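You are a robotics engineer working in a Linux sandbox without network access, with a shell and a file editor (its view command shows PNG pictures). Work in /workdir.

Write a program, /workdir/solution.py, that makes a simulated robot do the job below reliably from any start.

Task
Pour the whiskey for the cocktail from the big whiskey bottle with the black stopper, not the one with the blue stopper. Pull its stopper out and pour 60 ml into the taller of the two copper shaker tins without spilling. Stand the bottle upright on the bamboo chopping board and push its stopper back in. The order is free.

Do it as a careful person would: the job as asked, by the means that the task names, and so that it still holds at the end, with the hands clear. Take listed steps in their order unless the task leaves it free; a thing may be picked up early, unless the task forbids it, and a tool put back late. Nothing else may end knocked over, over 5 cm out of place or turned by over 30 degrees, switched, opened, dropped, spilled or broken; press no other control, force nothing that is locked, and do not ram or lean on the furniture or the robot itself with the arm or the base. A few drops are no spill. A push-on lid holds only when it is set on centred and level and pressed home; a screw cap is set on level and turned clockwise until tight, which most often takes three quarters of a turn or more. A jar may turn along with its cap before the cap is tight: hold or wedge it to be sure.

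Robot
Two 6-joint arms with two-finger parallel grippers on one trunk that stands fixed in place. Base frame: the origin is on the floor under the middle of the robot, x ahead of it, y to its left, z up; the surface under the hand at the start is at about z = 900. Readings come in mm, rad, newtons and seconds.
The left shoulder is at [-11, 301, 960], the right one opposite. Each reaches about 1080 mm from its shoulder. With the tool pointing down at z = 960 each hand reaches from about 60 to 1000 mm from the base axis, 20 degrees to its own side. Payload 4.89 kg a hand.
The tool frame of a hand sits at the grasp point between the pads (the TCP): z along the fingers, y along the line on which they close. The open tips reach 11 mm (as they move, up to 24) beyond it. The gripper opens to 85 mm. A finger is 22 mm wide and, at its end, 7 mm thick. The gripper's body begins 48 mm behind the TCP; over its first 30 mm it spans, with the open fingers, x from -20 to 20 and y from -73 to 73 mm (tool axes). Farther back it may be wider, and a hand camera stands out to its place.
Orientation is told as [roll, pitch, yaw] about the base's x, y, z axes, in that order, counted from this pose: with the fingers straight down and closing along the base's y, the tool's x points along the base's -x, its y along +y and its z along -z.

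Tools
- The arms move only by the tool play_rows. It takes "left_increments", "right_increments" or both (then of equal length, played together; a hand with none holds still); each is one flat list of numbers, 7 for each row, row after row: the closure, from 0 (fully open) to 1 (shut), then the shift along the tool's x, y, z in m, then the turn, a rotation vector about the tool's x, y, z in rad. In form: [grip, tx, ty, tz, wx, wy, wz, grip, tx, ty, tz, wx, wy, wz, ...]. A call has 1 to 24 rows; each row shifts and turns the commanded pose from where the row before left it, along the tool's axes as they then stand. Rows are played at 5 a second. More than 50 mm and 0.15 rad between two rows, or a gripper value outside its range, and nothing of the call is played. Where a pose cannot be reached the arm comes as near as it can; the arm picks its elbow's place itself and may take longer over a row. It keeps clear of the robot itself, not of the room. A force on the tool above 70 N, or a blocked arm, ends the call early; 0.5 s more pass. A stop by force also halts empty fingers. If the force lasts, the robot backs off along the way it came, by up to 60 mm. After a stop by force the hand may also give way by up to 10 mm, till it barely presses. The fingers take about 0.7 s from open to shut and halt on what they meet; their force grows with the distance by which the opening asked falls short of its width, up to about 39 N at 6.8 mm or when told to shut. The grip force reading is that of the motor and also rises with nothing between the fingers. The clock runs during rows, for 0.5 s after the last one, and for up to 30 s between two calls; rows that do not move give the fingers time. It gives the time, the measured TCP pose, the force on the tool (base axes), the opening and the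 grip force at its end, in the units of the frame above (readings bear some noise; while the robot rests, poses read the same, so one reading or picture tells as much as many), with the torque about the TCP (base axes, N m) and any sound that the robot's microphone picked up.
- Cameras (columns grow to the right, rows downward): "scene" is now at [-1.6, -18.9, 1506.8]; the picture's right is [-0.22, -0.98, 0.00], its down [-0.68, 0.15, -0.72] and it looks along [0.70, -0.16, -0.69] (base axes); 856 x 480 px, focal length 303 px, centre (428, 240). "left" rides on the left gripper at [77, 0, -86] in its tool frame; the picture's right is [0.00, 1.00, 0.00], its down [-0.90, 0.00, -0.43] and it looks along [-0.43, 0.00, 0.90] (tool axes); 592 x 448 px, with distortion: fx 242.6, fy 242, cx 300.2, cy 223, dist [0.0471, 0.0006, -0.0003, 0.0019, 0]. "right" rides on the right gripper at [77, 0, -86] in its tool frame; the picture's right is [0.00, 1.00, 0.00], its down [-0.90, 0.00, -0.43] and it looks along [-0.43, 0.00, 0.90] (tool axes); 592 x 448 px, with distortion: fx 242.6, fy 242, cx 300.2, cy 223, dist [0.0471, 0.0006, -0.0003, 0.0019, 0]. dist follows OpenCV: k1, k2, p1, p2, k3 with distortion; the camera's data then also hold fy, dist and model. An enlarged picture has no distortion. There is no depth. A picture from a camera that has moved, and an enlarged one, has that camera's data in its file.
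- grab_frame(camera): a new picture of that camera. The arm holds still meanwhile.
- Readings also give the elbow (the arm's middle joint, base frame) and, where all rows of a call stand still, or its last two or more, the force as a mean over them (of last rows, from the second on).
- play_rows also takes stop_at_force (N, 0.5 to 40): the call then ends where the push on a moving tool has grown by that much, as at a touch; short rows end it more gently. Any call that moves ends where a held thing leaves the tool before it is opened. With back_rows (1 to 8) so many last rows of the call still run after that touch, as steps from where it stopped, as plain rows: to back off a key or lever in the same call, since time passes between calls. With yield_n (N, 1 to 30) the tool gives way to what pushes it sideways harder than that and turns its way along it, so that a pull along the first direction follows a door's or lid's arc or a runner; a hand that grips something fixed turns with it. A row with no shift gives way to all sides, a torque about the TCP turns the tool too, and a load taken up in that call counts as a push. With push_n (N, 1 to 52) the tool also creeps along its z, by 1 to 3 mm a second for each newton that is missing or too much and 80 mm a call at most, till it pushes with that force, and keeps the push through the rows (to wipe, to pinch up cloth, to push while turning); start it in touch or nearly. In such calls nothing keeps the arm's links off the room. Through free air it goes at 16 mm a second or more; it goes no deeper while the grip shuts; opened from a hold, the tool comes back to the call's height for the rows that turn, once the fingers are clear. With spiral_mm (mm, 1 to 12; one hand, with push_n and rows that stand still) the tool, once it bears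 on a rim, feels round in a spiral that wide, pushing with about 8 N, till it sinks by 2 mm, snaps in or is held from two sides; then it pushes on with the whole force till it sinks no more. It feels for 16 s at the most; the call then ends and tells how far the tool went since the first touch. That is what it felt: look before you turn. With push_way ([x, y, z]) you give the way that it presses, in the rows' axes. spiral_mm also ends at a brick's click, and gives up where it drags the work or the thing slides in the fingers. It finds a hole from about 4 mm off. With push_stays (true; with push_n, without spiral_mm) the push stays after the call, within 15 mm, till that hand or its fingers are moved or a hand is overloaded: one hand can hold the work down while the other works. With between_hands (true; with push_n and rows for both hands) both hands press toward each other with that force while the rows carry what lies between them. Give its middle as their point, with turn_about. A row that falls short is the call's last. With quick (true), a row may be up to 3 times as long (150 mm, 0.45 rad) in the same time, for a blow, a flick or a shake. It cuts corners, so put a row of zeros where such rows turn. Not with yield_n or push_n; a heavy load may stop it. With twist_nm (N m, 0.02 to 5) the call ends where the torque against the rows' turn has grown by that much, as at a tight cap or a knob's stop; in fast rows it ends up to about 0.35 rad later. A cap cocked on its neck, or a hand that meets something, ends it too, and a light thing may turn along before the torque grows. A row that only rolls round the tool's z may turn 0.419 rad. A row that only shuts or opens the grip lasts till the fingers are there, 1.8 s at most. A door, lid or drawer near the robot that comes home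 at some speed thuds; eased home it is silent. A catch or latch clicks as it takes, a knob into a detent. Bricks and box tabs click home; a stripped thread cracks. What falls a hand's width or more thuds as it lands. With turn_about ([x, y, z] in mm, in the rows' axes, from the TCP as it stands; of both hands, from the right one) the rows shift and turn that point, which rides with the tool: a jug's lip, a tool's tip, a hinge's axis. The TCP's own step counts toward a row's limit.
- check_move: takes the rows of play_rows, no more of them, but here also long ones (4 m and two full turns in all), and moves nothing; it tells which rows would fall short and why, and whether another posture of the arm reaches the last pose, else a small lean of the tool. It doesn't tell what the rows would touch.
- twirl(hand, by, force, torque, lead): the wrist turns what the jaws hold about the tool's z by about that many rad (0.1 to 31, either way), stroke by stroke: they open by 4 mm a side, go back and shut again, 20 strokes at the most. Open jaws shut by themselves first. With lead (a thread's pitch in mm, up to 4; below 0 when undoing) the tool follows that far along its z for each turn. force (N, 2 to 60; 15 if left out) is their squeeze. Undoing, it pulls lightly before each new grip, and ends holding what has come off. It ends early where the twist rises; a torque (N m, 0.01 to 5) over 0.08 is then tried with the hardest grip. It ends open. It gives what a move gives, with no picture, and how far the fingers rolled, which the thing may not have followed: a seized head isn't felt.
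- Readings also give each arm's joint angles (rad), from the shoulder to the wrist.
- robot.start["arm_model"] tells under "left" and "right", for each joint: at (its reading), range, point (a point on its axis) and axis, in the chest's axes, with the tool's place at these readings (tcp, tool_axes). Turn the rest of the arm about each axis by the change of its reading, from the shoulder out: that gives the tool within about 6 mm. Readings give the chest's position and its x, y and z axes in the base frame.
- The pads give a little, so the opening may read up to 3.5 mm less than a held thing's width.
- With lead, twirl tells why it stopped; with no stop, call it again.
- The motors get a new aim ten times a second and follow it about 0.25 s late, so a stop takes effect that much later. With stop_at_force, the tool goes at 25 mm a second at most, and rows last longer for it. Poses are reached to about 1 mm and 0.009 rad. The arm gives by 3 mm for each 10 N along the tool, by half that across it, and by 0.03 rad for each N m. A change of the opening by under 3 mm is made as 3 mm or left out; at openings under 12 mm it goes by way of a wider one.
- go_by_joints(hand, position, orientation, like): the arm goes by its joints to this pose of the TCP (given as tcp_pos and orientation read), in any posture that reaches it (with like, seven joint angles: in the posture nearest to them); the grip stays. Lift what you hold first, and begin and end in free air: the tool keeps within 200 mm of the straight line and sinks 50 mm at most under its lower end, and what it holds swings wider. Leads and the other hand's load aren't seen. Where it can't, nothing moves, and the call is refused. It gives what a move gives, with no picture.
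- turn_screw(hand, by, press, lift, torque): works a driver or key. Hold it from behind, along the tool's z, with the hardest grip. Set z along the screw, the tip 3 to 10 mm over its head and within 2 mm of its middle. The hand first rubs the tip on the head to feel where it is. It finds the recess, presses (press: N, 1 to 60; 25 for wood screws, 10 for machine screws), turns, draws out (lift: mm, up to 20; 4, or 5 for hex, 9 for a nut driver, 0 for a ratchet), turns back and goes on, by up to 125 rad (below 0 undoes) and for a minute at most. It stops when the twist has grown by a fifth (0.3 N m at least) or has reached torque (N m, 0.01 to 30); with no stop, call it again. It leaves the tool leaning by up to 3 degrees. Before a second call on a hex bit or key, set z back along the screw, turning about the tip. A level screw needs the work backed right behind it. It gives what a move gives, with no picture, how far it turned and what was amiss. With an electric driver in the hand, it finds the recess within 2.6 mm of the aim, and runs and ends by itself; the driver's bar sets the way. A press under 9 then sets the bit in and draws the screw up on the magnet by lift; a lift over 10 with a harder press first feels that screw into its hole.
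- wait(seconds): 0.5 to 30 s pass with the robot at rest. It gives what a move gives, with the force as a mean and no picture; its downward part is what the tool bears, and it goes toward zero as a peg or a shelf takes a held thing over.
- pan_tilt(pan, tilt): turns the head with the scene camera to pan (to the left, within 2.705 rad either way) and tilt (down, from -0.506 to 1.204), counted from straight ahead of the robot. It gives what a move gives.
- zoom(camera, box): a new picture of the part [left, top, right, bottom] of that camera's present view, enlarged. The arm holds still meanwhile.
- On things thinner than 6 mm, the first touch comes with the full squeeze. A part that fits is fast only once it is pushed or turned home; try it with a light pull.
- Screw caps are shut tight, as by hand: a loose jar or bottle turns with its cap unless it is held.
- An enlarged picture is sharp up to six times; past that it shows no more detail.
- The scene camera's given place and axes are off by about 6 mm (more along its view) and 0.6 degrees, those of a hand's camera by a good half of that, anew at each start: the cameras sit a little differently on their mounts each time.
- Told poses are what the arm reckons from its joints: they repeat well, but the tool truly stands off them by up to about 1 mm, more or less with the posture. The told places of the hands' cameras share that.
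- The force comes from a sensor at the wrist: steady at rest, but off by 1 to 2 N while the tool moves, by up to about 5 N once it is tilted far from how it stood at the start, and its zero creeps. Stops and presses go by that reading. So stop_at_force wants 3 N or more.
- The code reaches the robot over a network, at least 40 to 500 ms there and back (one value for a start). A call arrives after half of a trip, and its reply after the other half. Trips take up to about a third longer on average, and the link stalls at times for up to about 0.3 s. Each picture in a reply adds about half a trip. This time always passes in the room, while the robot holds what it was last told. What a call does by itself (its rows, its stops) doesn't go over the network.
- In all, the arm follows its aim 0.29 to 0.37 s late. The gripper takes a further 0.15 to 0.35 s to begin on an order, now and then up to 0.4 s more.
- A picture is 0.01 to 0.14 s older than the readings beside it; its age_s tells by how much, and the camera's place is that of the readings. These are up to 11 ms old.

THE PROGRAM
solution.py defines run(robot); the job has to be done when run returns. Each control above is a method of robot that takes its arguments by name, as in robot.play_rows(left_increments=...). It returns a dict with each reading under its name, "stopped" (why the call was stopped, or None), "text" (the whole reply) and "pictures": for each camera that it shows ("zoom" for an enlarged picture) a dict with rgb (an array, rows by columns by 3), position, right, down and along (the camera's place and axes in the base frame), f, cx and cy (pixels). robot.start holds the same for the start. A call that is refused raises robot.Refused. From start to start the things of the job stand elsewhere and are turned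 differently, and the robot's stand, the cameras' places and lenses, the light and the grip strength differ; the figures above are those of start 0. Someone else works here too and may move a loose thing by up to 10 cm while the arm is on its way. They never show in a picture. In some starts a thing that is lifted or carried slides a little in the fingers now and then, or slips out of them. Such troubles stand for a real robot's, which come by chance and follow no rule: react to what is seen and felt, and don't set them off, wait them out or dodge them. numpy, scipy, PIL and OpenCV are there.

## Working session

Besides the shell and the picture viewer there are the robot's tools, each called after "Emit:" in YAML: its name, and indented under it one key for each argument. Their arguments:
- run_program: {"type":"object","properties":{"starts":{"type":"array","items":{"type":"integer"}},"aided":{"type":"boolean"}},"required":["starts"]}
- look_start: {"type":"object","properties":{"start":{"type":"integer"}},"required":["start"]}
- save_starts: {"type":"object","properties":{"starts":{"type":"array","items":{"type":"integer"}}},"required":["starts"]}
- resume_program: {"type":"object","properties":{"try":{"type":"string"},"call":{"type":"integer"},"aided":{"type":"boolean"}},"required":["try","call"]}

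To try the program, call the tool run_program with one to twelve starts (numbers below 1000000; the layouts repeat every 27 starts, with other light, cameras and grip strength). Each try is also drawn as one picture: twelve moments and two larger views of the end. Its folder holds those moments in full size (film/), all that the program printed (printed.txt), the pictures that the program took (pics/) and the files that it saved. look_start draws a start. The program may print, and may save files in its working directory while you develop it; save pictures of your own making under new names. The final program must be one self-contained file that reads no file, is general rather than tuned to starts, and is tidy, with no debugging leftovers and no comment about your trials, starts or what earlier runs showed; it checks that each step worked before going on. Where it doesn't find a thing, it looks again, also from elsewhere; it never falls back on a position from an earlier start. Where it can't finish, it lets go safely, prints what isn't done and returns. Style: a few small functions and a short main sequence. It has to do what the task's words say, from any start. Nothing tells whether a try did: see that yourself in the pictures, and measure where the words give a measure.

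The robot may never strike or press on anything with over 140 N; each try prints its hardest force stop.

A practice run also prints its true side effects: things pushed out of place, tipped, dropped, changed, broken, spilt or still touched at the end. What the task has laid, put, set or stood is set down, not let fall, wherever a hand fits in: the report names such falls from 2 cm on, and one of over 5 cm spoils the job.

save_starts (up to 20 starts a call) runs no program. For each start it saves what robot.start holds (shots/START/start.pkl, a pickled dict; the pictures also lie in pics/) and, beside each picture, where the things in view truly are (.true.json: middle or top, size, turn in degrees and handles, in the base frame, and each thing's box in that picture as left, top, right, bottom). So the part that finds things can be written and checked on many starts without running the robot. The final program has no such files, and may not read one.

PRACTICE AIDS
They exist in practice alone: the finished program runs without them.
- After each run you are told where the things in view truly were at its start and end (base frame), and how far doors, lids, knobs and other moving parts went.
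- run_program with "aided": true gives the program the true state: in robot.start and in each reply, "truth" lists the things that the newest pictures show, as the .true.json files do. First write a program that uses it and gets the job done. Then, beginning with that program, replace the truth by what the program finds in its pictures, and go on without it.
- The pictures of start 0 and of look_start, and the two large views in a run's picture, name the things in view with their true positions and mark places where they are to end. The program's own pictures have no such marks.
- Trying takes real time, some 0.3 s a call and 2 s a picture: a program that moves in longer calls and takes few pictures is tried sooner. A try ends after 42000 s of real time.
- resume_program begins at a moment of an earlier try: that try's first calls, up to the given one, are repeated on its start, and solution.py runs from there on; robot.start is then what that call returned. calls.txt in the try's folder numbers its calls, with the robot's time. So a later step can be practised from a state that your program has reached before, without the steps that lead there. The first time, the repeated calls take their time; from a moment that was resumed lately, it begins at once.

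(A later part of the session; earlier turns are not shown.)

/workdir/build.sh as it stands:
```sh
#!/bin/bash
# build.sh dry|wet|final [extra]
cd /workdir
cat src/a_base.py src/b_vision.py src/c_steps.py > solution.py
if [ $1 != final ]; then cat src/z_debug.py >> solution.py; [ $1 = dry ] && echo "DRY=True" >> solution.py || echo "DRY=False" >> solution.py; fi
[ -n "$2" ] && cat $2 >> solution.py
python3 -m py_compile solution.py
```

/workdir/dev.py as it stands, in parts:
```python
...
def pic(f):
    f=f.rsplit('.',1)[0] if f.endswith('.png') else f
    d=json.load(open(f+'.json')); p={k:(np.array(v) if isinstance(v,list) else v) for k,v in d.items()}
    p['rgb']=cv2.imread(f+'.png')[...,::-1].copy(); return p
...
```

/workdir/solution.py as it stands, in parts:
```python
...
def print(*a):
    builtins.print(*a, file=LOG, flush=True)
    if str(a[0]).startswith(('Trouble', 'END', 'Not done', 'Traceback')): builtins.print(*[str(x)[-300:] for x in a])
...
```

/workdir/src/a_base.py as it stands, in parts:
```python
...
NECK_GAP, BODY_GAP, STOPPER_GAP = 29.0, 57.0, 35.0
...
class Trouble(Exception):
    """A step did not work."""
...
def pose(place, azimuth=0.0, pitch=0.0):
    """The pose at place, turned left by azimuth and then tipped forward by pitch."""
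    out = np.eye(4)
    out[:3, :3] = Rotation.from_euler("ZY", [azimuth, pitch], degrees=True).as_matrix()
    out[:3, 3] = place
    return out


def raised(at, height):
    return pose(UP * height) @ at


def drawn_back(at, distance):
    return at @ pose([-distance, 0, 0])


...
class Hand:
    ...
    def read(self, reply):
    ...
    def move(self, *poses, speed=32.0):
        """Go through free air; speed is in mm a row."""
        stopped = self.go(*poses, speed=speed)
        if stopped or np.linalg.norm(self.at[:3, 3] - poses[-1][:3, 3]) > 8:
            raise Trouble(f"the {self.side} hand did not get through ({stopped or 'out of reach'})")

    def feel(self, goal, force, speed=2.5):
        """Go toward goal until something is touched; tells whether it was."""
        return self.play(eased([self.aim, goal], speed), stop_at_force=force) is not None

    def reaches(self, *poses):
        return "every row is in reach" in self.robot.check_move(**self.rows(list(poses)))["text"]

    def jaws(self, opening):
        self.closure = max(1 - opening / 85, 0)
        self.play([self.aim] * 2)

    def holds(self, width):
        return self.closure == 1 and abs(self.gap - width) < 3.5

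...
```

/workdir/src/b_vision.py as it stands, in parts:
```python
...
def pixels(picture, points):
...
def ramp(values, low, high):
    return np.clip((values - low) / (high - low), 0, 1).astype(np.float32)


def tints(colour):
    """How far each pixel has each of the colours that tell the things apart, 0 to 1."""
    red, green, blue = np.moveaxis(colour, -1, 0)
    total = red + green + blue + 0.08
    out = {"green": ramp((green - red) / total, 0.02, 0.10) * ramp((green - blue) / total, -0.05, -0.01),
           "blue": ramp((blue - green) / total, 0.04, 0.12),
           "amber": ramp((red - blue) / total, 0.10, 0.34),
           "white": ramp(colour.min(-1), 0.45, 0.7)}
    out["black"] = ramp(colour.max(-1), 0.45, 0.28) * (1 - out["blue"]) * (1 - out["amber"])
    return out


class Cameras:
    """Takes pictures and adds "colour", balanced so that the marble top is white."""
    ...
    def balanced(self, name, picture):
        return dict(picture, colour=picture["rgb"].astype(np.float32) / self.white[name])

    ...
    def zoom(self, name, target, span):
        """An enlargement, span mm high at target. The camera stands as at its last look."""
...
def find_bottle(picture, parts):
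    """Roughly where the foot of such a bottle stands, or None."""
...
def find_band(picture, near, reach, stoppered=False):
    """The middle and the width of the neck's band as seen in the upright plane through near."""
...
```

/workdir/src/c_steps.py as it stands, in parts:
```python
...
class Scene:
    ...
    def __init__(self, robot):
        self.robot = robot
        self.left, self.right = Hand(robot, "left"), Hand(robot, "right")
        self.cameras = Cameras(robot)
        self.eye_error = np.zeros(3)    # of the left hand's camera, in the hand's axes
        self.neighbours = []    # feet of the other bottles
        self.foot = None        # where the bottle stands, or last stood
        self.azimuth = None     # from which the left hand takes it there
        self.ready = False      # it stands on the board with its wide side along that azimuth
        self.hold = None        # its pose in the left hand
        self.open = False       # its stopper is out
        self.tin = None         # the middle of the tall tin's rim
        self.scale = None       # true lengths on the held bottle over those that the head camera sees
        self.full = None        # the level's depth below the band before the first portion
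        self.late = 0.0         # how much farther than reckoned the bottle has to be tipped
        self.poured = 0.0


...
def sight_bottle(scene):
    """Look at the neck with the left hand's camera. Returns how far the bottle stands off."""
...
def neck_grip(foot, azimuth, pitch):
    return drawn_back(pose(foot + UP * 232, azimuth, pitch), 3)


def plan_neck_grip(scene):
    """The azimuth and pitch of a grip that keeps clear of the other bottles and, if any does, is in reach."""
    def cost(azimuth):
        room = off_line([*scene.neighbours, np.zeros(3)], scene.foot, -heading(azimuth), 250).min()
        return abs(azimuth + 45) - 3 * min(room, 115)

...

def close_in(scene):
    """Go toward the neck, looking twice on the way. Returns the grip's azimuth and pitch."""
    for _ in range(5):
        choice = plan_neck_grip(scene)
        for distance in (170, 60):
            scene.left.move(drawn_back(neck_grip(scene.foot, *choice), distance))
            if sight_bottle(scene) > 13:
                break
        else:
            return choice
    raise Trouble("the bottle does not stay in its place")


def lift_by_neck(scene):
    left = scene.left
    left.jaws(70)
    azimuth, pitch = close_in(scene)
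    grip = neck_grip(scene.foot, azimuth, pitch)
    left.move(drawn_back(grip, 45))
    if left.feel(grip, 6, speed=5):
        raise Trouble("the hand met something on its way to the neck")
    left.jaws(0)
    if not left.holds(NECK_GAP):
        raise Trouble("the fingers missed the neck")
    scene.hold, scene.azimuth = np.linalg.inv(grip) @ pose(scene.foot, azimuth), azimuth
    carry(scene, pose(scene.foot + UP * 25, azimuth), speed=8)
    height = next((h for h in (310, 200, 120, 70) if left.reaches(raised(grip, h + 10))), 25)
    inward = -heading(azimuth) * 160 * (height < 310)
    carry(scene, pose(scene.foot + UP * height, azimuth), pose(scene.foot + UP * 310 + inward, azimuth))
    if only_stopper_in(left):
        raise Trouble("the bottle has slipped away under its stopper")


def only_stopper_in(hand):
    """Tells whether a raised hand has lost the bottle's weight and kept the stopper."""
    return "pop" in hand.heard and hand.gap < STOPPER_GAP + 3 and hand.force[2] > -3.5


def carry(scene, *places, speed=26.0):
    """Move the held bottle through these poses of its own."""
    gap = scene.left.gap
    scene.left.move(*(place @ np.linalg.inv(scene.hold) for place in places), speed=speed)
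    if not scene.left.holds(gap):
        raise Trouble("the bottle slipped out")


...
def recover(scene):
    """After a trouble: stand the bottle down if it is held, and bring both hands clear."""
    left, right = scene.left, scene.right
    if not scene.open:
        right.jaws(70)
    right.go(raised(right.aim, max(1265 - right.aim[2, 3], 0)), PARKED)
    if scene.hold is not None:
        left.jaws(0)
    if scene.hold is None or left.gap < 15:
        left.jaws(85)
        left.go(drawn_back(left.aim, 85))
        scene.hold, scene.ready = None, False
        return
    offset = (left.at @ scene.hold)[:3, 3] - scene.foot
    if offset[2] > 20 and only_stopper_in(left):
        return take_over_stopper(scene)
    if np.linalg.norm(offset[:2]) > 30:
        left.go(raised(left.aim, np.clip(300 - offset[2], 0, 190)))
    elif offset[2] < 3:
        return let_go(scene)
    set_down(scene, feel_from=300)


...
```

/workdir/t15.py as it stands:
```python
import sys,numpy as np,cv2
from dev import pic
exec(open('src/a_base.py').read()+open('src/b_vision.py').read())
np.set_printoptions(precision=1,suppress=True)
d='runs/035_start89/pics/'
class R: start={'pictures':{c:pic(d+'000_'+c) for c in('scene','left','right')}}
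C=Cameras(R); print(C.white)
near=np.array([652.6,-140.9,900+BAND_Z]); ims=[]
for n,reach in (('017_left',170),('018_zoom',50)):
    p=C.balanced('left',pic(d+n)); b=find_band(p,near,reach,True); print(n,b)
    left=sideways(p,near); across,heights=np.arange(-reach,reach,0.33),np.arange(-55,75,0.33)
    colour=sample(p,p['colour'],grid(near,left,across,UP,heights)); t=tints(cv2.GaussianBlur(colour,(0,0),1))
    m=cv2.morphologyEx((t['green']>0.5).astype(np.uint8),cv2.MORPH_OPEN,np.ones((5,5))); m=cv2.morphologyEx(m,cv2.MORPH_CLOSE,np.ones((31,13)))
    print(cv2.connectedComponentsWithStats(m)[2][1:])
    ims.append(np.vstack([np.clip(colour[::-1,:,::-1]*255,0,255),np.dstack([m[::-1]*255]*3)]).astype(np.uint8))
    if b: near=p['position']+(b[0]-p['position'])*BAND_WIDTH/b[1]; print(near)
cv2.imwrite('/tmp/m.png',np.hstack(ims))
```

```bash
cd /workdir && cat src/a_base.py src/b_vision.py > /tmp/old_sol.py && python3 - <<'E'
p='/workdir/src/b_vision.py'; s=open(p).read()
a='''    out = {"green": ramp((green - red) / total, 0.02, 0.10) * ramp((green - blue) / total, -0.05, -0.01),
'''
b='''    out = {"green": (ramp((green - red) / total, 0.02, 0.10) * ramp((green - blue) / total, -0.05, -0.01)
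                     * ramp((blue - red) / total, -0.04, 0.0)),     # the band's, not that of leaves
'''
assert a in s; open(p,'w').write(s.replace(a,b))
p='/workdir/src/c_steps.py'; s=open(p).read()
def rep(a,b):
    global s
    assert s.count(a)==1,(a,s.count(a)); s=s.replace(a,b)
rep('''        self.ready = False      #''','''        self.shunned = []       # azimuths from which that has failed
        self.ready = False      #''')
rep("return abs(azimuth + 45) - 3 * min(room, 115)","return abs(azimuth + 45) - 3 * min(room, 115) + 40 * scene.shunned.count(azimuth)")
old=s[s.index("def close_in(scene):"):s.index("def only_stopper_in(hand):")]
new='''def close_in(scene):
    """Go toward the neck, looking twice on the way. Returns the grip's pose."""
    for _ in range(5):
        scene.azimuth, pitch = plan_neck_grip(scene)
        for distance in (170, 60):
            scene.left.move(drawn_back(neck_grip(scene.foot, scene.azimuth, pitch), distance))
            if sight_bottle(scene) > 13:
                break
        else:
            return neck_grip(scene.foot, scene.azimuth, pitch)
    raise Trouble("the bottle does not stay in its place")


def lift_by_neck(scene):
    left = scene.left
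    left.jaws(70)
    grip = close_in(scene)
    left.move(drawn_back(grip, 45))
    if left.feel(grip, 6, speed=5):
        raise Trouble("the hand met something on its way to the neck")
    left.jaws(0)
    if not left.holds(NECK_GAP):
        raise Trouble("the fingers missed the neck")
    bottle = pose(scene.foot, scene.azimuth)
    scene.hold = np.linalg.inv(grip) @ bottle
    carry(scene, raised(bottle, 25), speed=8)
    height = next((h for h in (310, 200, 120, 70) if left.reaches(raised(grip, h + 10))), 25)
    carry(scene, raised(bottle, height), drawn_back(raised(bottle, 310), 160 * (height < 310)))
    if only_stopper_in(left):
        raise Trouble("the bottle has slipped away under its stopper")


'''
s=s.replace(old,new)
rep('''        scene.hold, scene.ready = None, False
        return
''','''        scene.hold, scene.ready = None, False
        scene.shunned.append(scene.azimuth)
        return
''')
open(p,'w').write(s)
E
./build.sh final; python3 t15.py; cat > t17.py <<'E'
from dev import *
import re,types
def mod(src):
    m=types.ModuleType('m'); exec(src,m.__dict__); return m
O=mod(open('/tmp/old_sol.py').read()); S=mod(open('solution.py').read())
n=0;D=[];k=0
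for d in sorted(glob.glob('runs/02[237]_*')+glob.glob('runs/035_*')):
    class R: start={'pictures':{c:pic(f'{d}/pics/000_{c}.png') for c in ('scene','left','right')}}
    C=S.Cameras(R)
    T=[np.array(eval(m)) for m in re.findall(r"sight_bottle.*\((\[[-\d., ]+\]), [-\d.]+, \d+\)\)",open(d+'/log.txt').read())]
    fs=sorted(glob.glob(d+'/pics/*.png'))
    p=C.balanced('scene',pic([f for f in fs if 'zoom' in f][0]))
    a,b=O.find_bottle(p,O.RYE),S.find_bottle(p,S.RYE)
    if (a is None)!=(b is None) or (a is not None and np.abs(a-b).max()>6): print(d,'survey',a,b)
    for i,f in enumerate(fs):
        if f.endswith('left.png') and '000' not in f[-14:] and i+1<len(fs) and fs[i+1].endswith('zoom.png'):
          for g,reach in ((f,170),(fs[i+1],50)):
            p=C.balanced('left',pic(g)); p0=pic(f)
            t=min(T,key=lambda t:np.linalg.norm(np.array(S.pixels(p0,t+[0,0,107.5]))-[300,200])+0.2*np.linalg.norm(t-p0['position']))+[0,0,107.5]
            a,b=O.find_band(p,t,reach,False),S.find_band(p,t,reach,False); n+=1
            if (a is None)!=(b is None) or (a is not None and (np.abs(a[0]-b[0]).max()>.4 or abs(a[1]-b[1])>.3)): print(g[5:],a,b)
            elif a is None: print(g,'both none')
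            else: D.append([reach,b[1]-a[1]])
        if f.endswith('zoom.png') and i>8:
            p=pic(f)
            if p['rgb'].shape[1]==856 and abs(p['along'][2])<.2:
                p=C.balanced('scene',p); t=np.array([426.,0,1676]); a,b=O.find_band(p,t,60),S.find_band(p,t,60)
                if a is not None:
                    k+=1
                    if b is None or np.abs(a[0]-b[0]).max()>.1: print(f[5:],'gauge',a,b)
D=np.array(D); print(n,k,[(D[D[:,0]==r,1].mean().round(3),D[D[:,0]==r,1].std().round(3)) for r in (170,50)])
E
python3 t17.py 2>&1 | cut -c1-200 | tail -25
```

```text
{'scene': array([187., 184., 184.], dtype=float32), 'left': array([176., 168., 162.], dtype=float32), 'right': array([190., 181., 174.], dtype=float32)}
017_left (array([ 651.4, -141. , 1129.7]), np.float64(27.517720774042587))
[[ 471  123   79   50 3485]]
[ 652.2 -150.3 1127.4]
018_zoom (array([ 652.4, -150.3, 1127.7]), np.float64(29.143916941469584))
[[ 109  142   87   56 4385]]
[ 651.9 -144.3 1129.2]
035_start89/pics/017_left.png (array([ 648.43, -139.12, 1130.27]), np.float64(32.862589870795844)) (array([ 651.21, -138.91, 1130.27]), np.float64(27.284742299356807))
035_start89/pics/018_zoom.png (array([ 649.52, -139.04, 1130.66]), np.float64(31.75103336974667)) (array([ 651.45, -138.89, 1130.55]), np.float64(27.862091977896117))
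035_start89/pics/040_zoom.png (array([ 649.64, -139.03, 1130.55]), np.float64(31.696323560270947)) (array([ 651.5 , -138.89, 1130.4 ]), np.float64(27.940354977934902))
035_start89/pics/062_zoom.png (array([ 649.58, -139.03, 1130.66]), np.float64(31.700456608245304)) (array([ 651.38, -138.9 , 1130.49]), np.float64(28.080087582107563))
035_start89/pics/084_zoom.png (array([ 649.45, -139.04, 1130.47]), np.float64(31.921864822854232)) (array([ 651.35, -138.9 , 1130.35]), np.float64(28.099210435774054))
035_start89/pics/105_left.png (array([ 648.45, -139.12, 1130.21]), np.float64(32.749720036444494)) (array([ 651.35, -138.89, 1130.21]), np.float64(26.915905137628386))
035_start89/pics/106_zoom.png (array([ 649.17, -139.07, 1130.39]), np.float64(32.57294268331024)) (array([ 651.49, -138.88, 1130.28]), np.float64(27.901376104755705))
486 119 [(np.float64(0.0), np.float64(0.0)), (np.float64(0.0), np.float64(0.0))]
```

```bash
cd /workdir && ./build.sh dry
```

```text
(no output)
```

Emit:
run_program:
  starts: [89,97,99,100,101,102,103,104,105,106,107,125]
  aided: true

```text
start 89: the program ran to its end; ended at 221 s after 124 calls; force stops 0; side effects: none; picture: runs/036_start89/film.png
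truly, at the start (base frame, mm): rye whiskey bottle middle [650.0, -139.0, 1029.0], turned 129.0 degrees; large copper shaker tin middle [447.0, -226.0, 988.0], turned 90.0 degrees; chopping board top [528.0, 142.0, 918.0], turned 88.0 degrees; bitters cap middle [570.0, -146.0, 1062.0], turned 112.0 degrees; cork stopper middle [650.0, -139.0, 1158.0], turned 129.0 degrees; half-lifted orange peel middle [568.0, 163.0, 968.0], turned 90.0 degrees; part-peeled orange middle [541.0, 187.0, 955.0], turned 90.0 degrees; bamboo chopping board middle [528.0, 142.0, 909.0], turned 88.0 degrees; torn orange end middle [482.0, -67.0, 917.0], turned 90.0 degrees; bitters bottle middle [570.0, -146.0, 984.0], turned 112.0 degrees; orange peel middle [601.0, 151.0, 923.0]; cork stopper middle [754.0, -209.0, 1158.0], turned 142.0 degrees
truly, at the end (base frame, mm): rye whiskey bottle middle [490.0, 60.0, 1047.0], turned 115.0 degrees; large copper shaker tin middle [447.0, -226.0, 988.0], turned 90.0 degrees; cork stopper middle [490.0, 60.0, 1176.0], turned 115.0 degrees; part-peeled orange middle [541.0, 187.0, 955.0], turned 90.0 degrees; half-lifted orange peel middle [568.0, 163.0, 968.0], turned 90.0 degrees; bamboo chopping board middle [528.0, 142.0, 909.0], turned 88.0 degrees; orange peel middle [601.0, 152.0, 923.0]; torn orange end middle [482.0, -67.0, 917.0], turned 90.0 degrees; bitters cap middle [570.0, -146.0, 1062.0], turned 112.0 degrees; bitters bottle middle [570.0, -146.0, 984.0], turned 112.0 degrees; tall copper jigger middle [550.0, -515.0, 961.0], turned 90.0 degrees; black muddler middle [540.0, -625.0, 1004.0], turned 90.0 degrees; small copper shaker tin middle [425.0, -565.0, 964.0], turned 90.0 degrees; cork stopper middle [754.0, -209.0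, 1158.0], turned 142.0 degrees
truly, parts that move: syrup pump slides from 0 (shut) to 13 (open) mm: -0 at the start, -0 to -0 on the way, -0 at the end
END poured 1.2 heard popsnap ([490.0, 60.0, 1176.0], 0)

start 97: the program ran to its end; ended at 231 s after 127 calls; force stops 0; side effects: none; picture: runs/036_start97/film.png
truly, at the start (base frame, mm): rye whiskey bottle middle [794.0, -12.0, 1029.0], turned 6.0 degrees; large copper shaker tin middle [456.0, -272.0, 988.0], turned 95.0 degrees; chopping board top [528.0, 143.0, 918.0], turned 88.0 degrees; bitters cap middle [570.0, -145.0, 1062.0], turned 112.0 degrees; part-peeled orange middle [541.0, 187.0, 955.0], turned 90.0 degrees; half-lifted orange peel middle [568.0, 163.0, 968.0], turned 90.0 degrees; bitters bottle middle [570.0, -145.0, 984.0], turned 112.0 degrees; bamboo chopping board middle [528.0, 143.0, 909.0], turned 88.0 degrees; torn orange end middle [482.0, -67.0, 917.0], turned 90.0 degrees; orange peel middle [601.0, 152.0, 923.0]
truly, at the end (base frame, mm): rye whiskey bottle middle [491.0, 42.0, 1047.0], turned -35.0 degrees; large copper shaker tin middle [456.0, -272.0, 988.0], turned 95.0 degrees; cork stopper middle [491.0, 42.0, 1176.0], turned -44.0 degrees; part-peeled orange middle [541.0, 187.0, 955.0], turned 90.0 degrees; half-lifted orange peel middle [568.0, 163.0, 968.0], turned 90.0 degrees; bamboo chopping board middle [528.0, 143.0, 909.0], turned 88.0 degrees; torn orange end middle [482.0, -67.0, 917.0], turned 90.0 degrees; orange peel middle [601.0, 152.0, 923.0]; bitters cap middle [570.0, -145.0, 1062.0], turned 112.0 degrees; bitters bottle middle [570.0, -145.0, 984.0], turned 112.0 degrees; tall copper jigger middle [550.0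, -515.0, 961.0], turned 90.0 degrees; black muddler middle [540.0, -625.0, 1004.0], turned 90.0 degrees; small copper shaker tin middle [425.0, -565.0, 964.0], turned 90.0 degrees; cork stopper middle [754.0, -208.0, 1158.0], turned 142.0 degrees
truly, parts that move: syrup pump slides from 0 (shut) to 13 (open) mm: -0 at the start, -0 to -0 on the way, -0 at the end
END poured -0.6 heard popsnap ([491.0, 42.0, 1176.0], 0)

start 99: the program ran to its end; ended at 245 s after 125 calls; force stops 0; side effects: none; picture: runs/036_start99/film.png
truly, at the start (base frame, mm): rye whiskey bottle middle [600.0, -89.0, 1029.0], turned 129.0 degrees; large copper shaker tin middle [367.0, -189.0, 988.0], turned 37.0 degrees; chopping board top [478.0, 192.0, 918.0], turned 88.0 degrees; cork stopper middle [600.0, -89.0, 1158.0], turned 129.0 degrees; bitters cap middle [520.0, -96.0, 1062.0], turned 112.0 degrees; cork stopper middle [704.0, -159.0, 1158.0], turned 142.0 degrees; half-lifted orange peel middle [518.0, 213.0, 968.0], turned 90.0 degrees; bitters bottle middle [520.0, -96.0, 984.0], turned 112.0 degrees; gilt glass mug middle [536.0, -294.0, 946.0], turned 18.0 degrees; part-peeled orange middle [491.0, 237.0, 955.0], turned 90.0 degrees; gilt rocks glass middle [385.0, -400.0, 946.0], turned 110.0 degrees; torn orange end middle [432.0, -17.0, 917.0], turned 90.0 degrees; tall copper jigger middle [500.0, -465.0, 961.0], turned 90.0 degrees; bamboo chopping board middle [478.0, 192.0, 909.0], turned 88.0 degrees; small copper shaker tin middle [375.0, -515.0, 964.0], turned 90.0 degrees; orange peel middle [551.0, 201.0, 923.0]
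truly, at the end (base frame, mm): rye whiskey bottle middle [429.0, 97.0, 1047.0], turned 115.0 degrees; large copper shaker tin middle [367.0, -189.0, 988.0], turned 37.0 degrees; cork stopper middle [429.0, 97.0, 1176.0], turned 114.0 degrees; part-peeled orange middle [491.0, 237.0, 955.0], turned 90.0 degrees; half-lifted orange peel middle [518.0, 213.0, 968.0], turned 90.0 degrees; bamboo chopping board middle [478.0, 192.0, 909.0], turned 88.0 degrees; orange peel middle [551.0, 201.0, 923.0]; torn orange end middle [432.0, -17.0, 917.0], turned 90.0 degrees; bitters cap middle [520.0, -96.0, 1062.0], turned 112.0 degrees; bitters bottle middle [520.0, -96.0, 984.0], turned 112.0 degrees; black muddler middle [490.0, -575.0, 1004.0], turned 90.0 degrees; tall copper jigger middle [500.0, -465.0, 961.0], turned 90.0 degrees; small copper shaker tin middle [375.0, -515.0, 964.0], turned 90.0 degrees; cork stopper middle [704.0, -159.0, 1158.0], turned 142.0 degrees
truly, parts that move: syrup pump slides from 0 (shut) to 13 (open) mm: -0 at the start, -0 to -0 on the way, -0 at the end
END poured -1.7 heard popsnap ([429.0, 97.0, 1176.0], 0)

start 100: the program ran to its end; ended at 219 s after 124 calls; force stops 0; side effects: none; picture: runs/036_start100/film.png
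truly, at the start (base frame, mm): rye whiskey bottle middle [650.0, -139.0, 1029.0], turned 129.0 degrees; large copper shaker tin middle [437.0, -232.0, 988.0], turned 127.0 degrees; chopping board top [528.0, 143.0, 918.0], turned 88.0 degrees; cork stopper middle [650.0, -139.0, 1158.0], turned 129.0 degrees; bitters cap middle [570.0, -145.0, 1062.0], turned 112.0 degrees; cork stopper middle [754.0, -208.0, 1158.0], turned 142.0 degrees; gilt rocks glass middle [435.0, -450.0, 946.0], turned 110.0 degrees; half-lifted orange peel middle [568.0, 163.0, 968.0], turned 90.0 degrees; gilt glass mug middle [587.0, -344.0, 946.0], turned 18.0 degrees; part-peeled orange middle [541.0, 187.0, 955.0], turned 90.0 degrees; tall copper jigger middle [550.0, -515.0, 961.0], turned 90.0 degrees; small copper shaker tin middle [425.0, -565.0, 964.0], turned 90.0 degrees; bitters bottle middle [570.0, -145.0, 984.0], turned 112.0 degrees; bamboo chopping board middle [528.0, 143.0, 909.0], turned 88.0 degrees; black muddler middle [540.0, -625.0, 1004.0], turned 90.0 degrees; torn orange end middle [482.0, -67.0, 917.0], turned 90.0 degrees
truly, at the end (base frame, mm): rye whiskey bottle middle [487.0, 46.0, 1047.0], turned 120.0 degrees; large copper shaker tin middle [437.0, -232.0, 988.0], turned 127.0 degrees; cork stopper middle [487.0, 46.0, 1176.0], turned 111.0 degrees; half-lifted orange peel middle [568.0, 163.0, 968.0], turned 90.0 degrees; bamboo chopping board middle [528.0, 143.0, 909.0], turned 88.0 degrees; orange peel middle [601.0, 152.0, 923.0]; torn orange end middle [482.0, -67.0, 917.0], turned 90.0 degrees; bitters cap middle [570.0, -145.0, 1062.0], turned 112.0 degrees; bitters bottle middle [570.0, -145.0, 984.0], turned 112.0 degrees; tall copper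 jigger middle [550.0, -515.0, 961.0], turned 90.0 degrees; black muddler middle [540.0, -625.0, 1004.0], turned 90.0 degrees; small copper shaker tin middle [425.0, -565.0, 964.0], turned 90.0 degrees; cork stopper middle [754.0, -208.0, 1158.0], turned 142.0 degrees; gilt rocks glass middle [435.0, -450.0, 946.0], turned 110.0 degrees
truly, parts that move: syrup pump slides from 0 (shut) to 13 (open) mm: -0 at the start, -0 to -0 on the way, -0 at the end
END poured 0.8 heard popsnap ([487.0, 46.0, 1176.0], 0)

start 101: the program ran to its end; ended at 213 s after 120 calls; force stops 0; side effects: none; picture: runs/036_start101/film.png
truly, at the start (base frame, mm): rye whiskey bottle middle [650.0, -89.0, 1029.0], turned 129.0 degrees; large copper shaker tin middle [450.0, -154.0, 988.0], turned -141.0 degrees; chopping board top [528.0, 192.0, 918.0], turned 88.0 degrees; bitters cap middle [570.0, -96.0, 1062.0], turned 112.0 degrees; cork stopper middle [650.0, -89.0, 1158.0], turned 129.0 degrees; half-lifted orange peel middle [568.0, 213.0, 968.0], turned 90.0 degrees; part-peeled orange middle [541.0, 237.0, 955.0], turned 90.0 degrees
truly, at the end (base frame, mm): rye whiskey bottle middle [486.0, 105.0, 1047.0], turned 120.0 degrees; large copper shaker tin middle [450.0, -154.0, 988.0], turned -141.0 degrees; cork stopper middle [486.0, 105.0, 1176.0], turned 129.0 degrees; part-peeled orange middle [541.0, 237.0, 955.0], turned 90.0 degrees; half-lifted orange peel middle [568.0, 213.0, 968.0], turned 90.0 degrees; bamboo chopping board middle [528.0, 192.0, 909.0], turned 88.0 degrees; orange peel middle [601.0, 201.0, 923.0]; torn orange end middle [482.0, -17.0, 917.0], turned 90.0 degrees; bitters cap middle [570.0, -96.0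, 1062.0], turned 112.0 degrees; bitters bottle middle [570.0, -96.0, 984.0], turned 112.0 degrees; black muddler middle [540.0, -575.0, 1004.0], turned 90.0 degrees; small copper shaker tin middle [425.0, -515.0, 964.0], turned 90.0 degrees; tall copper jigger middle [550.0, -465.0, 961.0], turned 90.0 degrees
END poured 0.9 heard popsnap ([486.0, 105.0, 1176.0], 0)

start 102: the program ran to its end; ended at 228 s after 134 calls; force stops 0; side effects: none; picture: runs/036_start102/film.png
truly, at the start (base frame, mm): rye whiskey bottle middle [690.0, -98.0, 1029.0], turned 0.0 degrees; large copper shaker tin middle [459.0, -160.0, 988.0], turned 112.0 degrees; chopping board top [528.0, 143.0, 918.0], turned 88.0 degrees; bitters cap middle [570.0, -145.0, 1062.0], turned 112.0 degrees; half-lifted orange peel middle [568.0, 163.0, 968.0], turned 90.0 degrees; cork stopper middle [690.0, -98.0, 1158.0], turned 0.0 degrees; part-peeled orange middle [541.0, 187.0, 955.0], turned 90.0 degrees; bamboo chopping board middle [528.0, 143.0, 909.0], turned 88.0 degrees; bitters bottle middle [570.0, -145.0, 984.0], turned 112.0 degrees; torn orange end middle [482.0, -67.0, 917.0], turned 90.0 degrees; orange peel middle [601.0, 152.0, 923.0]; cork stopper middle [754.0, -208.0, 1158.0], turned 142.0 degrees
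truly, at the end (base frame, mm): rye whiskey bottle middle [487.0, 40.0, 1047.0], turned -35.0 degrees; large copper shaker tin middle [459.0, -160.0, 988.0], turned 112.0 degrees; cork stopper middle [487.0, 40.0, 1176.0], turned -35.0 degrees; part-peeled orange middle [541.0, 187.0, 955.0], turned 90.0 degrees; half-lifted orange peel middle [568.0, 163.0, 968.0], turned 90.0 degrees; bamboo chopping board middle [528.0, 143.0, 909.0], turned 88.0 degrees; torn orange end middle [482.0, -67.0, 917.0], turned 90.0 degrees; orange peel middle [601.0, 152.0, 923.0]; bitters cap middle [570.0, -145.0, 1062.0], turned 112.0 degrees; bitters bottle middle [570.0, -145.0, 984.0], turned 112.0 degrees; tall copper jigger middle [550.0, -515.0, 961.0], turned 90.0 degrees; black muddler middle [540.0, -625.0, 1004.0], turned 90.0 degrees; small copper shaker tin middle [425.0, -565.0, 964.0], turned 90.0 degrees; cork stopper middle [754.0, -208.0, 1158.0], turned 142.0 degrees
truly, parts that move: syrup pump slides from 0 (shut) to 13 (open) mm: -0 at the start, -0 to -0 on the way, -0 at the end
END poured 0.0 heard popsnap ([487.0, 40.0, 1176.0], 0)

start 103: the program ran to its end; ended at 220 s after 116 calls; force stops 0; side effects: none; picture: runs/036_start103/film.png
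truly, at the start (base frame, mm): rye whiskey bottle middle [778.0, 31.0, 1029.0], turned -35.0 degrees; large copper shaker tin middle [458.0, -198.0, 988.0], turned 88.0 degrees; chopping board top [528.0, 193.0, 918.0], turned 88.0 degrees; bitters cap middle [570.0, -95.0, 1062.0], turned 112.0 degrees; part-peeled orange middle [541.0, 237.0, 955.0], turned 90.0 degrees; half-lifted orange peel middle [568.0, 213.0, 968.0], turned 90.0 degrees; bitters bottle middle [570.0, -95.0, 984.0], turned 112.0 degrees; bamboo chopping board middle [528.0, 193.0, 909.0], turned 88.0 degrees; torn orange end middle [482.0, -17.0, 917.0], turned 90.0 degrees; cork stopper middle [754.0, -158.0, 1158.0], turned 142.0 degrees; gilt rocks glass middle [435.0, -400.0, 946.0], turned 110.0 degrees; gilt glass mug middle [587.0, -294.0, 946.0], turned 18.0 degrees; orange peel middle [601.0, 202.0, 923.0]
truly, at the end (base frame, mm): rye whiskey bottle middle [490.0, 106.0, 1047.0], turned -60.0 degrees; large copper shaker tin middle [458.0, -198.0, 988.0], turned 88.0 degrees; cork stopper middle [490.0, 106.0, 1176.0], turned -60.0 degrees; part-peeled orange middle [541.0, 237.0, 955.0], turned 90.0 degrees; half-lifted orange peel middle [568.0, 213.0, 968.0], turned 90.0 degrees; bamboo chopping board middle [528.0, 193.0, 909.0], turned 88.0 degrees; orange peel middle [601.0, 202.0, 923.0]; torn orange end middle [482.0, -17.0, 917.0], turned 90.0 degrees; bitters cap middle [570.0, -95.0, 1062.0], turned 112.0 degrees; bitters bottle middle [570.0, -95.0, 984.0], turned 112.0 degrees; black muddler middle [540.0, -575.0, 1004.0], turned 90.0 degrees; small copper shaker tin middle [425.0, -515.0, 964.0], turned 90.0 degrees; tall copper jigger middle [550.0, -465.0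, 961.0], turned 90.0 degrees
END poured 1.3 heard popsnap ([490.0, 106.0, 1176.0], 0)

start 104: the program ran to its end; ended at 230 s after 122 calls; force stops 0; side effects: none; picture: runs/036_start104/film.png
truly, at the start (base frame, mm): rye whiskey bottle middle [863.0, -157.0, 1029.0], turned -87.0 degrees; large copper shaker tin middle [422.0, -253.0, 988.0], turned -77.0 degrees; chopping board top [528.0, 142.0, 918.0], turned 88.0 degrees; bitters cap middle [570.0, -146.0, 1062.0], turned 112.0 degrees; half-lifted orange peel middle [568.0, 163.0, 968.0], turned 90.0 degrees; part-peeled orange middle [541.0, 187.0, 955.0], turned 90.0 degrees; bamboo chopping board middle [528.0, 142.0, 909.0], turned 88.0 degrees; torn orange end middle [482.0, -67.0, 917.0], turned 90.0 degrees; cork stopper middle [754.0, -209.0, 1158.0], turned 142.0 degrees; orange peel middle [601.0, 151.0, 923.0]; bitters bottle middle [570.0, -146.0, 984.0], turned 112.0 degrees
truly, at the end (base frame, mm): rye whiskey bottle middle [488.0, 46.0, 1047.0], turned -61.0 degrees; large copper shaker tin middle [422.0, -253.0, 988.0], turned -77.0 degrees; cork stopper middle [488.0, 46.0, 1176.0], turned -60.0 degrees; part-peeled orange middle [541.0, 187.0, 955.0], turned 90.0 degrees; half-lifted orange peel middle [568.0, 163.0, 968.0], turned 90.0 degrees; bamboo chopping board middle [528.0, 142.0, 909.0], turned 88.0 degrees; orange peel middle [601.0, 152.0, 923.0]; torn orange end middle [482.0, -67.0, 917.0], turned 90.0 degrees; bitters cap middle [570.0, -146.0, 1062.0], turned 112.0 degrees; bitters bottle middle [570.0, -146.0, 984.0], turned 112.0 degrees; tall copper jigger middle [550.0, -515.0, 961.0], turned 90.0 degrees; black muddler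 middle [540.0, -625.0, 1004.0], turned 90.0 degrees; small copper shaker tin middle [425.0, -565.0, 964.0], turned 90.0 degrees; cork stopper middle [754.0, -209.0, 1158.0], turned 142.0 degrees
truly, parts that move: syrup pump slides from 0 (shut) to 13 (open) mm: -0 at the start, -0 to -0 on the way, -0 at the end
END poured -0.1 heard popsnap ([488.0, 46.0, 1176.0], 0)

start 105: the program ran to its end; ended at 270 s after 124 calls; force stops 0; side effects: none; picture: runs/036_start105/film.png
truly, at the start (base frame, mm): rye whiskey bottle middle [821.0, 12.0, 1029.0], turned 77.0 degrees; large copper shaker tin middle [456.0, -153.0, 988.0], turned 88.0 degrees; chopping board top [578.0, 192.0, 918.0], turned 88.0 degrees; bitters cap middle [620.0, -96.0, 1062.0], turned 112.0 degrees; half-lifted orange peel middle [618.0, 213.0, 968.0], turned 90.0 degrees; part-peeled orange middle [591.0, 237.0, 955.0], turned 90.0 degrees; bitters bottle middle [620.0, -96.0, 984.0], turned 112.0 degrees
truly, at the end (base frame, mm): rye whiskey bottle middle [493.0, 107.0, 1047.0], turned 110.0 degrees; large copper shaker tin middle [456.0, -153.0, 988.0], turned 88.0 degrees; chopping board top [578.0, 192.0, 918.0], turned 88.0 degrees; cork stopper middle [493.0, 107.0, 1176.0], turned 113.0 degrees; part-peeled orange middle [591.0, 237.0, 955.0], turned 90.0 degrees; half-lifted orange peel middle [618.0, 213.0, 968.0], turned 90.0 degrees; bamboo chopping board middle [578.0, 192.0, 909.0], turned 88.0 degrees; orange peel middle [651.0, 201.0, 923.0]; torn orange end middle [532.0, -17.0, 917.0], turned 90.0 degrees; bitters cap middle [620.0, -96.0, 1062.0], turned 112.0 degrees; bitters bottle middle [620.0, -96.0, 984.0], turned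 112.0 degrees; small copper shaker tin middle [475.0, -515.0, 964.0], turned 90.0 degrees; black muddler middle [590.0, -575.0, 1004.0], turned 90.0 degrees; tall copper jigger middle [600.0, -465.0, 961.0], turned 90.0 degrees
END poured -1.4 heard popsnap ([493.0, 107.0, 1176.0], 0)

start 106: the program ran to its end; ended at 216 s after 122 calls; force stops 0; side effects: none; picture: runs/036_start106/film.png
truly, at the start (base frame, mm): rye whiskey bottle middle [781.0, -44.0, 1029.0], turned 23.0 degrees; large copper shaker tin middle [439.0, -159.0, 988.0], turned 1.0 degrees; chopping board top [528.0, 143.0, 918.0], turned 88.0 degrees; bitters cap middle [570.0, -145.0, 1062.0], turned 112.0 degrees; part-peeled orange middle [541.0, 187.0, 955.0], turned 90.0 degrees; half-lifted orange peel middle [568.0, 163.0, 968.0], turned 90.0 degrees; bitters bottle middle [570.0, -145.0, 984.0], turned 112.0 degrees; torn orange end middle [482.0, -67.0, 917.0], turned 90.0 degrees; bamboo chopping board middle [528.0, 143.0, 909.0], turned 88.0 degrees; cork stopper middle [754.0, -208.0, 1158.0], turned 142.0 degrees; orange peel middle [601.0, 152.0, 923.0]
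truly, at the end (base frame, mm): rye whiskey bottle middle [487.0, 44.0, 1047.0], turned -30.0 degrees; large copper shaker tin middle [439.0, -159.0, 988.0], turned 1.0 degrees; cork stopper middle [487.0, 44.0, 1176.0], turned -30.0 degrees; part-peeled orange middle [541.0, 187.0, 955.0], turned 90.0 degrees; half-lifted orange peel middle [568.0, 163.0, 968.0], turned 90.0 degrees; bamboo chopping board middle [528.0, 143.0, 909.0], turned 88.0 degrees; torn orange end middle [482.0, -67.0, 917.0], turned 90.0 degrees; orange peel middle [601.0, 152.0, 923.0]; bitters cap middle [570.0, -145.0, 1062.0], turned 112.0 degrees; bitters bottle middle [570.0, -145.0, 984.0], turned 112.0 degrees; tall copper jigger middle [550.0, -515.0, 961.0], turned 90.0 degrees; black muddler middle [540.0, -625.0, 1004.0], turned 90.0 degrees; small copper shaker tin middle [425.0, -565.0, 964.0], turned 90.0 degrees; cork stopper middle [754.0, -208.0, 1158.0], turned 142.0 degrees
truly, parts that move: syrup pump slides from 0 (shut) to 13 (open) mm: -0 at the start, -0 to -0 on the way, -0 at the end
END poured -0.2 heard popsnap ([487.0, 44.0, 1176.0], 0)

start 107: the program ran to its end; ended at 236 s after 120 calls; force stops 0; side effects: none; picture: runs/036_start107/film.png
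truly, at the start (base frame, mm): rye whiskey bottle middle [846.0, -81.0, 1029.0], turned 160.0 degrees; large copper shaker tin middle [500.0, -239.0, 988.0], turned 157.0 degrees; chopping board top [578.0, 92.0, 918.0], turned 88.0 degrees; bitters cap middle [620.0, -196.0, 1062.0], turned 112.0 degrees; part-peeled orange middle [591.0, 137.0, 955.0], turned 90.0 degrees; half-lifted orange peel middle [618.0, 113.0, 968.0], turned 90.0 degrees; bamboo chopping board middle [578.0, 92.0, 909.0], turned 88.0 degrees; bitters bottle middle [620.0, -196.0, 984.0], turned 112.0 degrees; torn orange end middle [532.0, -117.0, 917.0], turned 90.0 degrees
truly, at the end (base frame, mm): rye whiskey bottle middle [499.0, 6.0, 1047.0], turned 120.0 degrees; large copper shaker tin middle [500.0, -239.0, 988.0], turned 157.0 degrees; cork stopper middle [499.0, 6.0, 1176.0], turned 112.0 degrees; part-peeled orange middle [591.0, 137.0, 955.0], turned 90.0 degrees; half-lifted orange peel middle [618.0, 113.0, 968.0], turned 90.0 degrees; bamboo chopping board middle [578.0, 92.0, 909.0], turned 88.0 degrees; orange peel middle [651.0, 102.0, 923.0]; torn orange end middle [532.0, -117.0, 917.0], turned 90.0 degrees; bitters cap middle [620.0, -196.0, 1062.0], turned 112.0 degrees; bitters bottle middle [620.0, -196.0, 984.0], turned 112.0 degrees; small copper shaker tin middle [475.0, -615.0, 964.0], turned 90.0 degrees; tall copper jigger middle [600.0, -565.0, 961.0], turned 90.0 degrees
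truly, parts that move: syrup pump slides from 0 (shut) to 13 (open) mm: -0 at the start, -0 to -0 on the way, -0 at the end
END poured 2.5 heard popsnap ([499.0, 6.0, 1176.0], 0)

start 125: the program ran to its end; ended at 302 s after 181 calls; force stops 0; side effects: none; picture: runs/036_start125/film.png
truly, at the start (base frame, mm): rye whiskey bottle middle [939.0, -155.0, 1029.0], turned 131.0 degrees; large copper shaker tin middle [490.0, -234.0, 988.0], turned 159.0 degrees; chopping board top [578.0, 143.0, 918.0], turned 88.0 degrees; bitters cap middle [620.0, -145.0, 1062.0], turned 112.0 degrees; part-peeled orange middle [591.0, 188.0, 955.0], turned 90.0 degrees; half-lifted orange peel middle [618.0, 163.0, 968.0], turned 90.0 degrees; bamboo chopping board middle [578.0, 143.0, 909.0], turned 88.0 degrees; torn orange end middle [532.0, -67.0, 917.0], turned 90.0 degrees
truly, at the end (base frame, mm): rye whiskey bottle middle [491.0, 45.0, 1047.0], turned 120.0 degrees; large copper shaker tin middle [490.0, -234.0, 988.0], turned 159.0 degrees; chopping board top [578.0, 143.0, 918.0], turned 88.0 degrees; cork stopper middle [491.0, 45.0, 1176.0], turned 111.0 degrees; part-peeled orange middle [591.0, 188.0, 955.0], turned 90.0 degrees; half-lifted orange peel middle [618.0, 163.0, 968.0], turned 90.0 degrees; bamboo chopping board middle [578.0, 143.0, 909.0], turned 88.0 degrees; orange peel middle [651.0, 152.0, 923.0]; torn orange end middle [532.0, -67.0, 917.0], turned 90.0 degrees; bitters cap middle [620.0, -145.0, 1062.0], turned 112.0 degrees; bitters bottle middle [620.0, -145.0, 984.0], turned 112.0 degrees; small copper shaker tin middle [475.0, -565.0, 964.0], turned 90.0 degrees; tall copper jigger middle [600.0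, -515.0, 961.0], turned 90.0 degrees; black muddler middle [590.0, -625.0, 1004.0], turned 90.0 degrees
truly, parts that move: syrup pump slides from 0 (shut) to 13 (open) mm: -0 at the start, -0 to -0 on the way, -0 at the end
Trouble: the bottle's edges are not to be seen
END poured 0.2 heard popsnap ([491.0, 45.0, 1176.0], 0)
```

```bash
cd /workdir && grep -n -B7 -A12 "Trouble" runs/036_start125/log.txt | cut -c1-190 | grep -v "outline\|view_error"; grep -h "^find_lean" runs/036_start125/log.txt | cut -c1-150
```

```text
35-read_ullage #84-94 t=129.7 ('ullage', 121.78, 'ml', 0.0, 'hold', array([27.5,  0.5, 21.1]), 'true', array([24.3, -1.2, 14.6]))
36-tin_stays #95-96 t=134.0 (True, 'err', array([-1., -3.]))
37-   #99 t=139.0 in left [25.6 -0.5 18.2] tilt 37 yaw 90.0 gap 57.0
38:Trouble: the bottle's edges are not to be seen
39-   shut left 57.0 [-0.2 -0.3 -9.5]
40-   #105 t=154.5 play_rows {'stop_at_force': 5} left [478.7, 70.9, 1063.4] F [-0.2, -2.1, -7.8] gap 57.0 {}
41-   #106 t=157.7 play_rows {'stop_at_force': 5} left [479.0, 70.5, 1045.3] F [-1.1, -1.1, -6.1] gap 57.0 {'stopped': 'stopped in row 13 touch'}
42-set_down #102-112 t=168.1 
43-sight_bottle #113-115 t=170.1 (2.1, 'err', array([-0. ,  1.2]), ([496.0, 41.0, 1047.0], 121.0, 0))
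44-locate_bottle #112-115 t=170.1 ('err', array([-0. ,  1.2]))
45-   #117 t=176.9 play_rows {'stop_at_force': 5} left [485.7, 61.2, 1019.4] F [-0.6, -1.7, 1.9] gap 85.1 {}
46-   shut left 57.0 [-1.2 -1.6  2.9]
47-   #120 t=180.8 in left [11.7 -0.6 34.9] tilt 0 yaw 121.0 gap 57.0
48-tin_stays #121-122 t=183.4 (True, 'err', array([-1., -3.]))
49-   #126 t=189.9 in left [14.3 -0.9 30.4] tilt 1 yaw 120.0 gap 57.0
find_lean #138-138 t=206.3 ('lean', 0.4, 'believed', 67.74, 'true', ([487.0, -96.0, 1082.0], 90.0, 68))
```

```bash
cd /workdir && sed -n 26,37p runs/036_start125/log.txt | cut -c1-170; ls runs/036_start125/pics/*.png | xargs -n1 basename | sed -n 28,50p | tr '\n' ' '; ls runs/036_start125/film
```

```text
   #77 t=108.3 in left [17.8 -2.4 32. ] tilt 1 yaw 112.0 gap 58.9
   #77 t=108.3 in right [19.3 -0.3  6.4] tilt 6 yaw 172.0 gap 34.6
tin_stays #78-79 t=110.8 (True, 'err', array([-1.5, -3. ]))
   #83 t=117.8 in left [22.1 -1.8 16.1] tilt 0 yaw 114.0 gap 58.2
   #87 t=123.9 in left [25.2 -1.5 14.7] tilt 4 yaw 88.0 gap 57.3
      outline [-64.8  46.5] 111.3
view_error #89-89 t=125.4 [-0.   3.4  2.6]
      outline [-56.5  53.7] 110.2
view_error #94-94 t=129.7 [-0.   2.6  2.1]
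read_ullage #84-94 t=129.7 ('ullage', 121.78, 'ml', 0.0, 'hold', array([27.5,  0.5, 21.1]), 'true', array([24.3, -1.2, 14.6]))
tin_stays #95-96 t=134.0 (True, 'err', array([-1., -3.]))
   #99 t=139.0 in left [25.6 -0.5 18.2] tilt 37 yaw 90.0 gap 57.0
119_zoom.png 136_left.png 137_zoom.png 143_right.png 145_right.png 150_scene.png 151_zoom.png 154_scene.png 156_zoom.png 158_right.png 162_scene.png 163_zoom.png 164_right.png 170_scene.png 172_zoom.png 186_left.png 187_zoom.png 192_scene.png 194_zoom.png 210_left.png 211_zoom.png 00_0s.png
01_19s.png
02_38s.png
03_57s.png
04_79s.png
05_108s.png
06_124s.png
07_149s.png
08_188s.png
09_206s.png
10_248s.png
11_302s.png
```

```bash
cd /workdir && ls runs/036_start125/pics/*.png | xargs -n1 basename | sed -n 17,28p | tr '\n' ' '; python3 - <<'E'
import glob
from PIL import Image
d='/workdir/runs/036_start125/'
z=[f for f in sorted(glob.glob(d+'pics/*zoom.png')) if 95<int(f.split('/')[-1][:3])<119]
print(z)
fs=[z[-2] if len(z)>2 else z[0], z[-1], d+'film/07_149s.png']
m=Image.new('RGB',(1500,300))
for i,f in enumerate(fs): m.paste(Image.open(f).resize((500,300)),(500*i,0))
m.save('/tmp/m.png')
E
```

```text
080_zoom.png 094_right.png 096_right.png 101_scene.png 102_zoom.png 105_scene.png 107_zoom.png 110_scene.png 112_zoom.png 114_right.png 118_scene.png 119_zoom.png ['/workdir/runs/036_start125/pics/102_zoom.png', '/workdir/runs/036_start125/pics/107_zoom.png', '/workdir/runs/036_start125/pics/112_zoom.png']
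```

View /tmp/m.png

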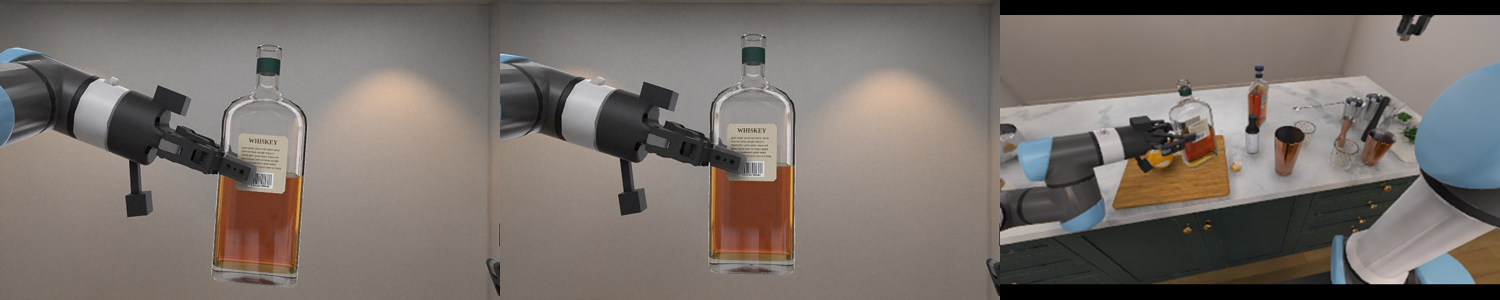

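```bash
cd /workdir && python3 - <<'E'
from PIL import Image
Image.open('/workdir/runs/036_start125/pics/119_zoom.png').resize((642,360)).save('/tmp/m.png')
E
sed -n 66,76p runs/036_start125/log.txt | cut -c1-120 >/dev/null; grep -n "shut left\|locate_bottle\|measure_turn\|choose" runs/036_start125/log.txt | head -7 | cut -c1-140; grep -h "shut left 5" runs/03[56]*/log.txt runs/027*/log.txt | awk '{print $3}' | sort -n | tr '\n' ' '
```

```text
7:   shut left 29.4 [-0.1 -0.5  2. ]
13:measure_turn #43-51 t=49.0 (-2.0, 'true', -9.0)
14:choose_place #51-54 t=50.8 (array([497.,  42., 918.]), -60, -58.0)
19:locate_bottle #64-67 t=79.1 ('err', array([0.3, 0.5]))
21:   shut left 58.9 [-2.5  0.3  3.7]
39:   shut left 57.0 [-0.2 -0.3 -9.5]
44:locate_bottle #112-115 t=170.1 ('err', array([-0. ,  1.2]))
56.6 56.6 56.7 56.7 56.7 56.7 56.7 56.7 56.8 56.8 56.8 56.8 56.8 56.8 56.8 56.8 56.8 56.8 56.8 56.8 56.8 56.8 56.8 56.8 56.8 56.8 56.9 57.0 57.0 57.0 57.0 57.0 57.1 57.1 57.1 57.1 57.1 57.1 57.1 57.1 57.1 57.1 57.1 57.2 57.2 57.2 57.2 57.2 57.2 57.2 57.2 57.2 57.2 57.2 57.2 57.3 57.3 57.3 57.3 57.4 57.4 57.4 57.5 57.6 57.9 58.1 58.9 
```

View /tmp/m.png

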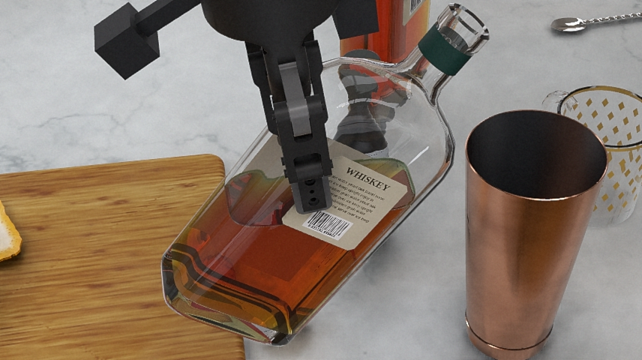

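```bash
cd /workdir && python3 - <<'E'
import glob,re,numpy as np
rows=[]
for f in sorted(glob.glob('runs/01[4-9]*/log.txt')+glob.glob('runs/0[23]*/log.txt')):
    dev=None
    for l in open(f):
        m=re.match(r"read_ullage.*'ullage', ([\d.]+).*'hold', array\(\[([^\]]*)\]\), 'true', array\(\[([^\]]*)\]",l)
        if m:
            h=np.array(eval(m[2])); dev=np.hypot(h[0]-11.5,h[2]-29.7)
        m=re.match(r"find_lean.*'lean', ([-\d.]+), 'believed', ([\d.]+), 'true', \(\[.*\], [-\d.]+, (\d+)\)",l)
        if m and dev is not None: rows.append((dev,float(m[1]),f)); dev=None
r=np.array([x[:2] for x in rows])
for a,b in ((0,5),(5,10),(10,15),(15,20),(20,30)):
    k=(r[:,0]>=a)&(r[:,0]<b); print(a,b,k.sum(),np.round(np.percentile(r[k,1],[0,10,50,90,100]),1) if k.any() else '')
E
```

```text
0 5 47 [-1.9 -0.4  0.1  0.6  1.4]
5 10 46 [-1.9 -0.4  0.   0.5  2.6]
10 15 13 [-3.2 -0.9 -0.4  0.1  0.6]
15 20 3 [-5.2 -4.2 -0.4 -0.3 -0.3]
20 30 3 [-0.2 -0.1  0.5  0.7  0.8]
```

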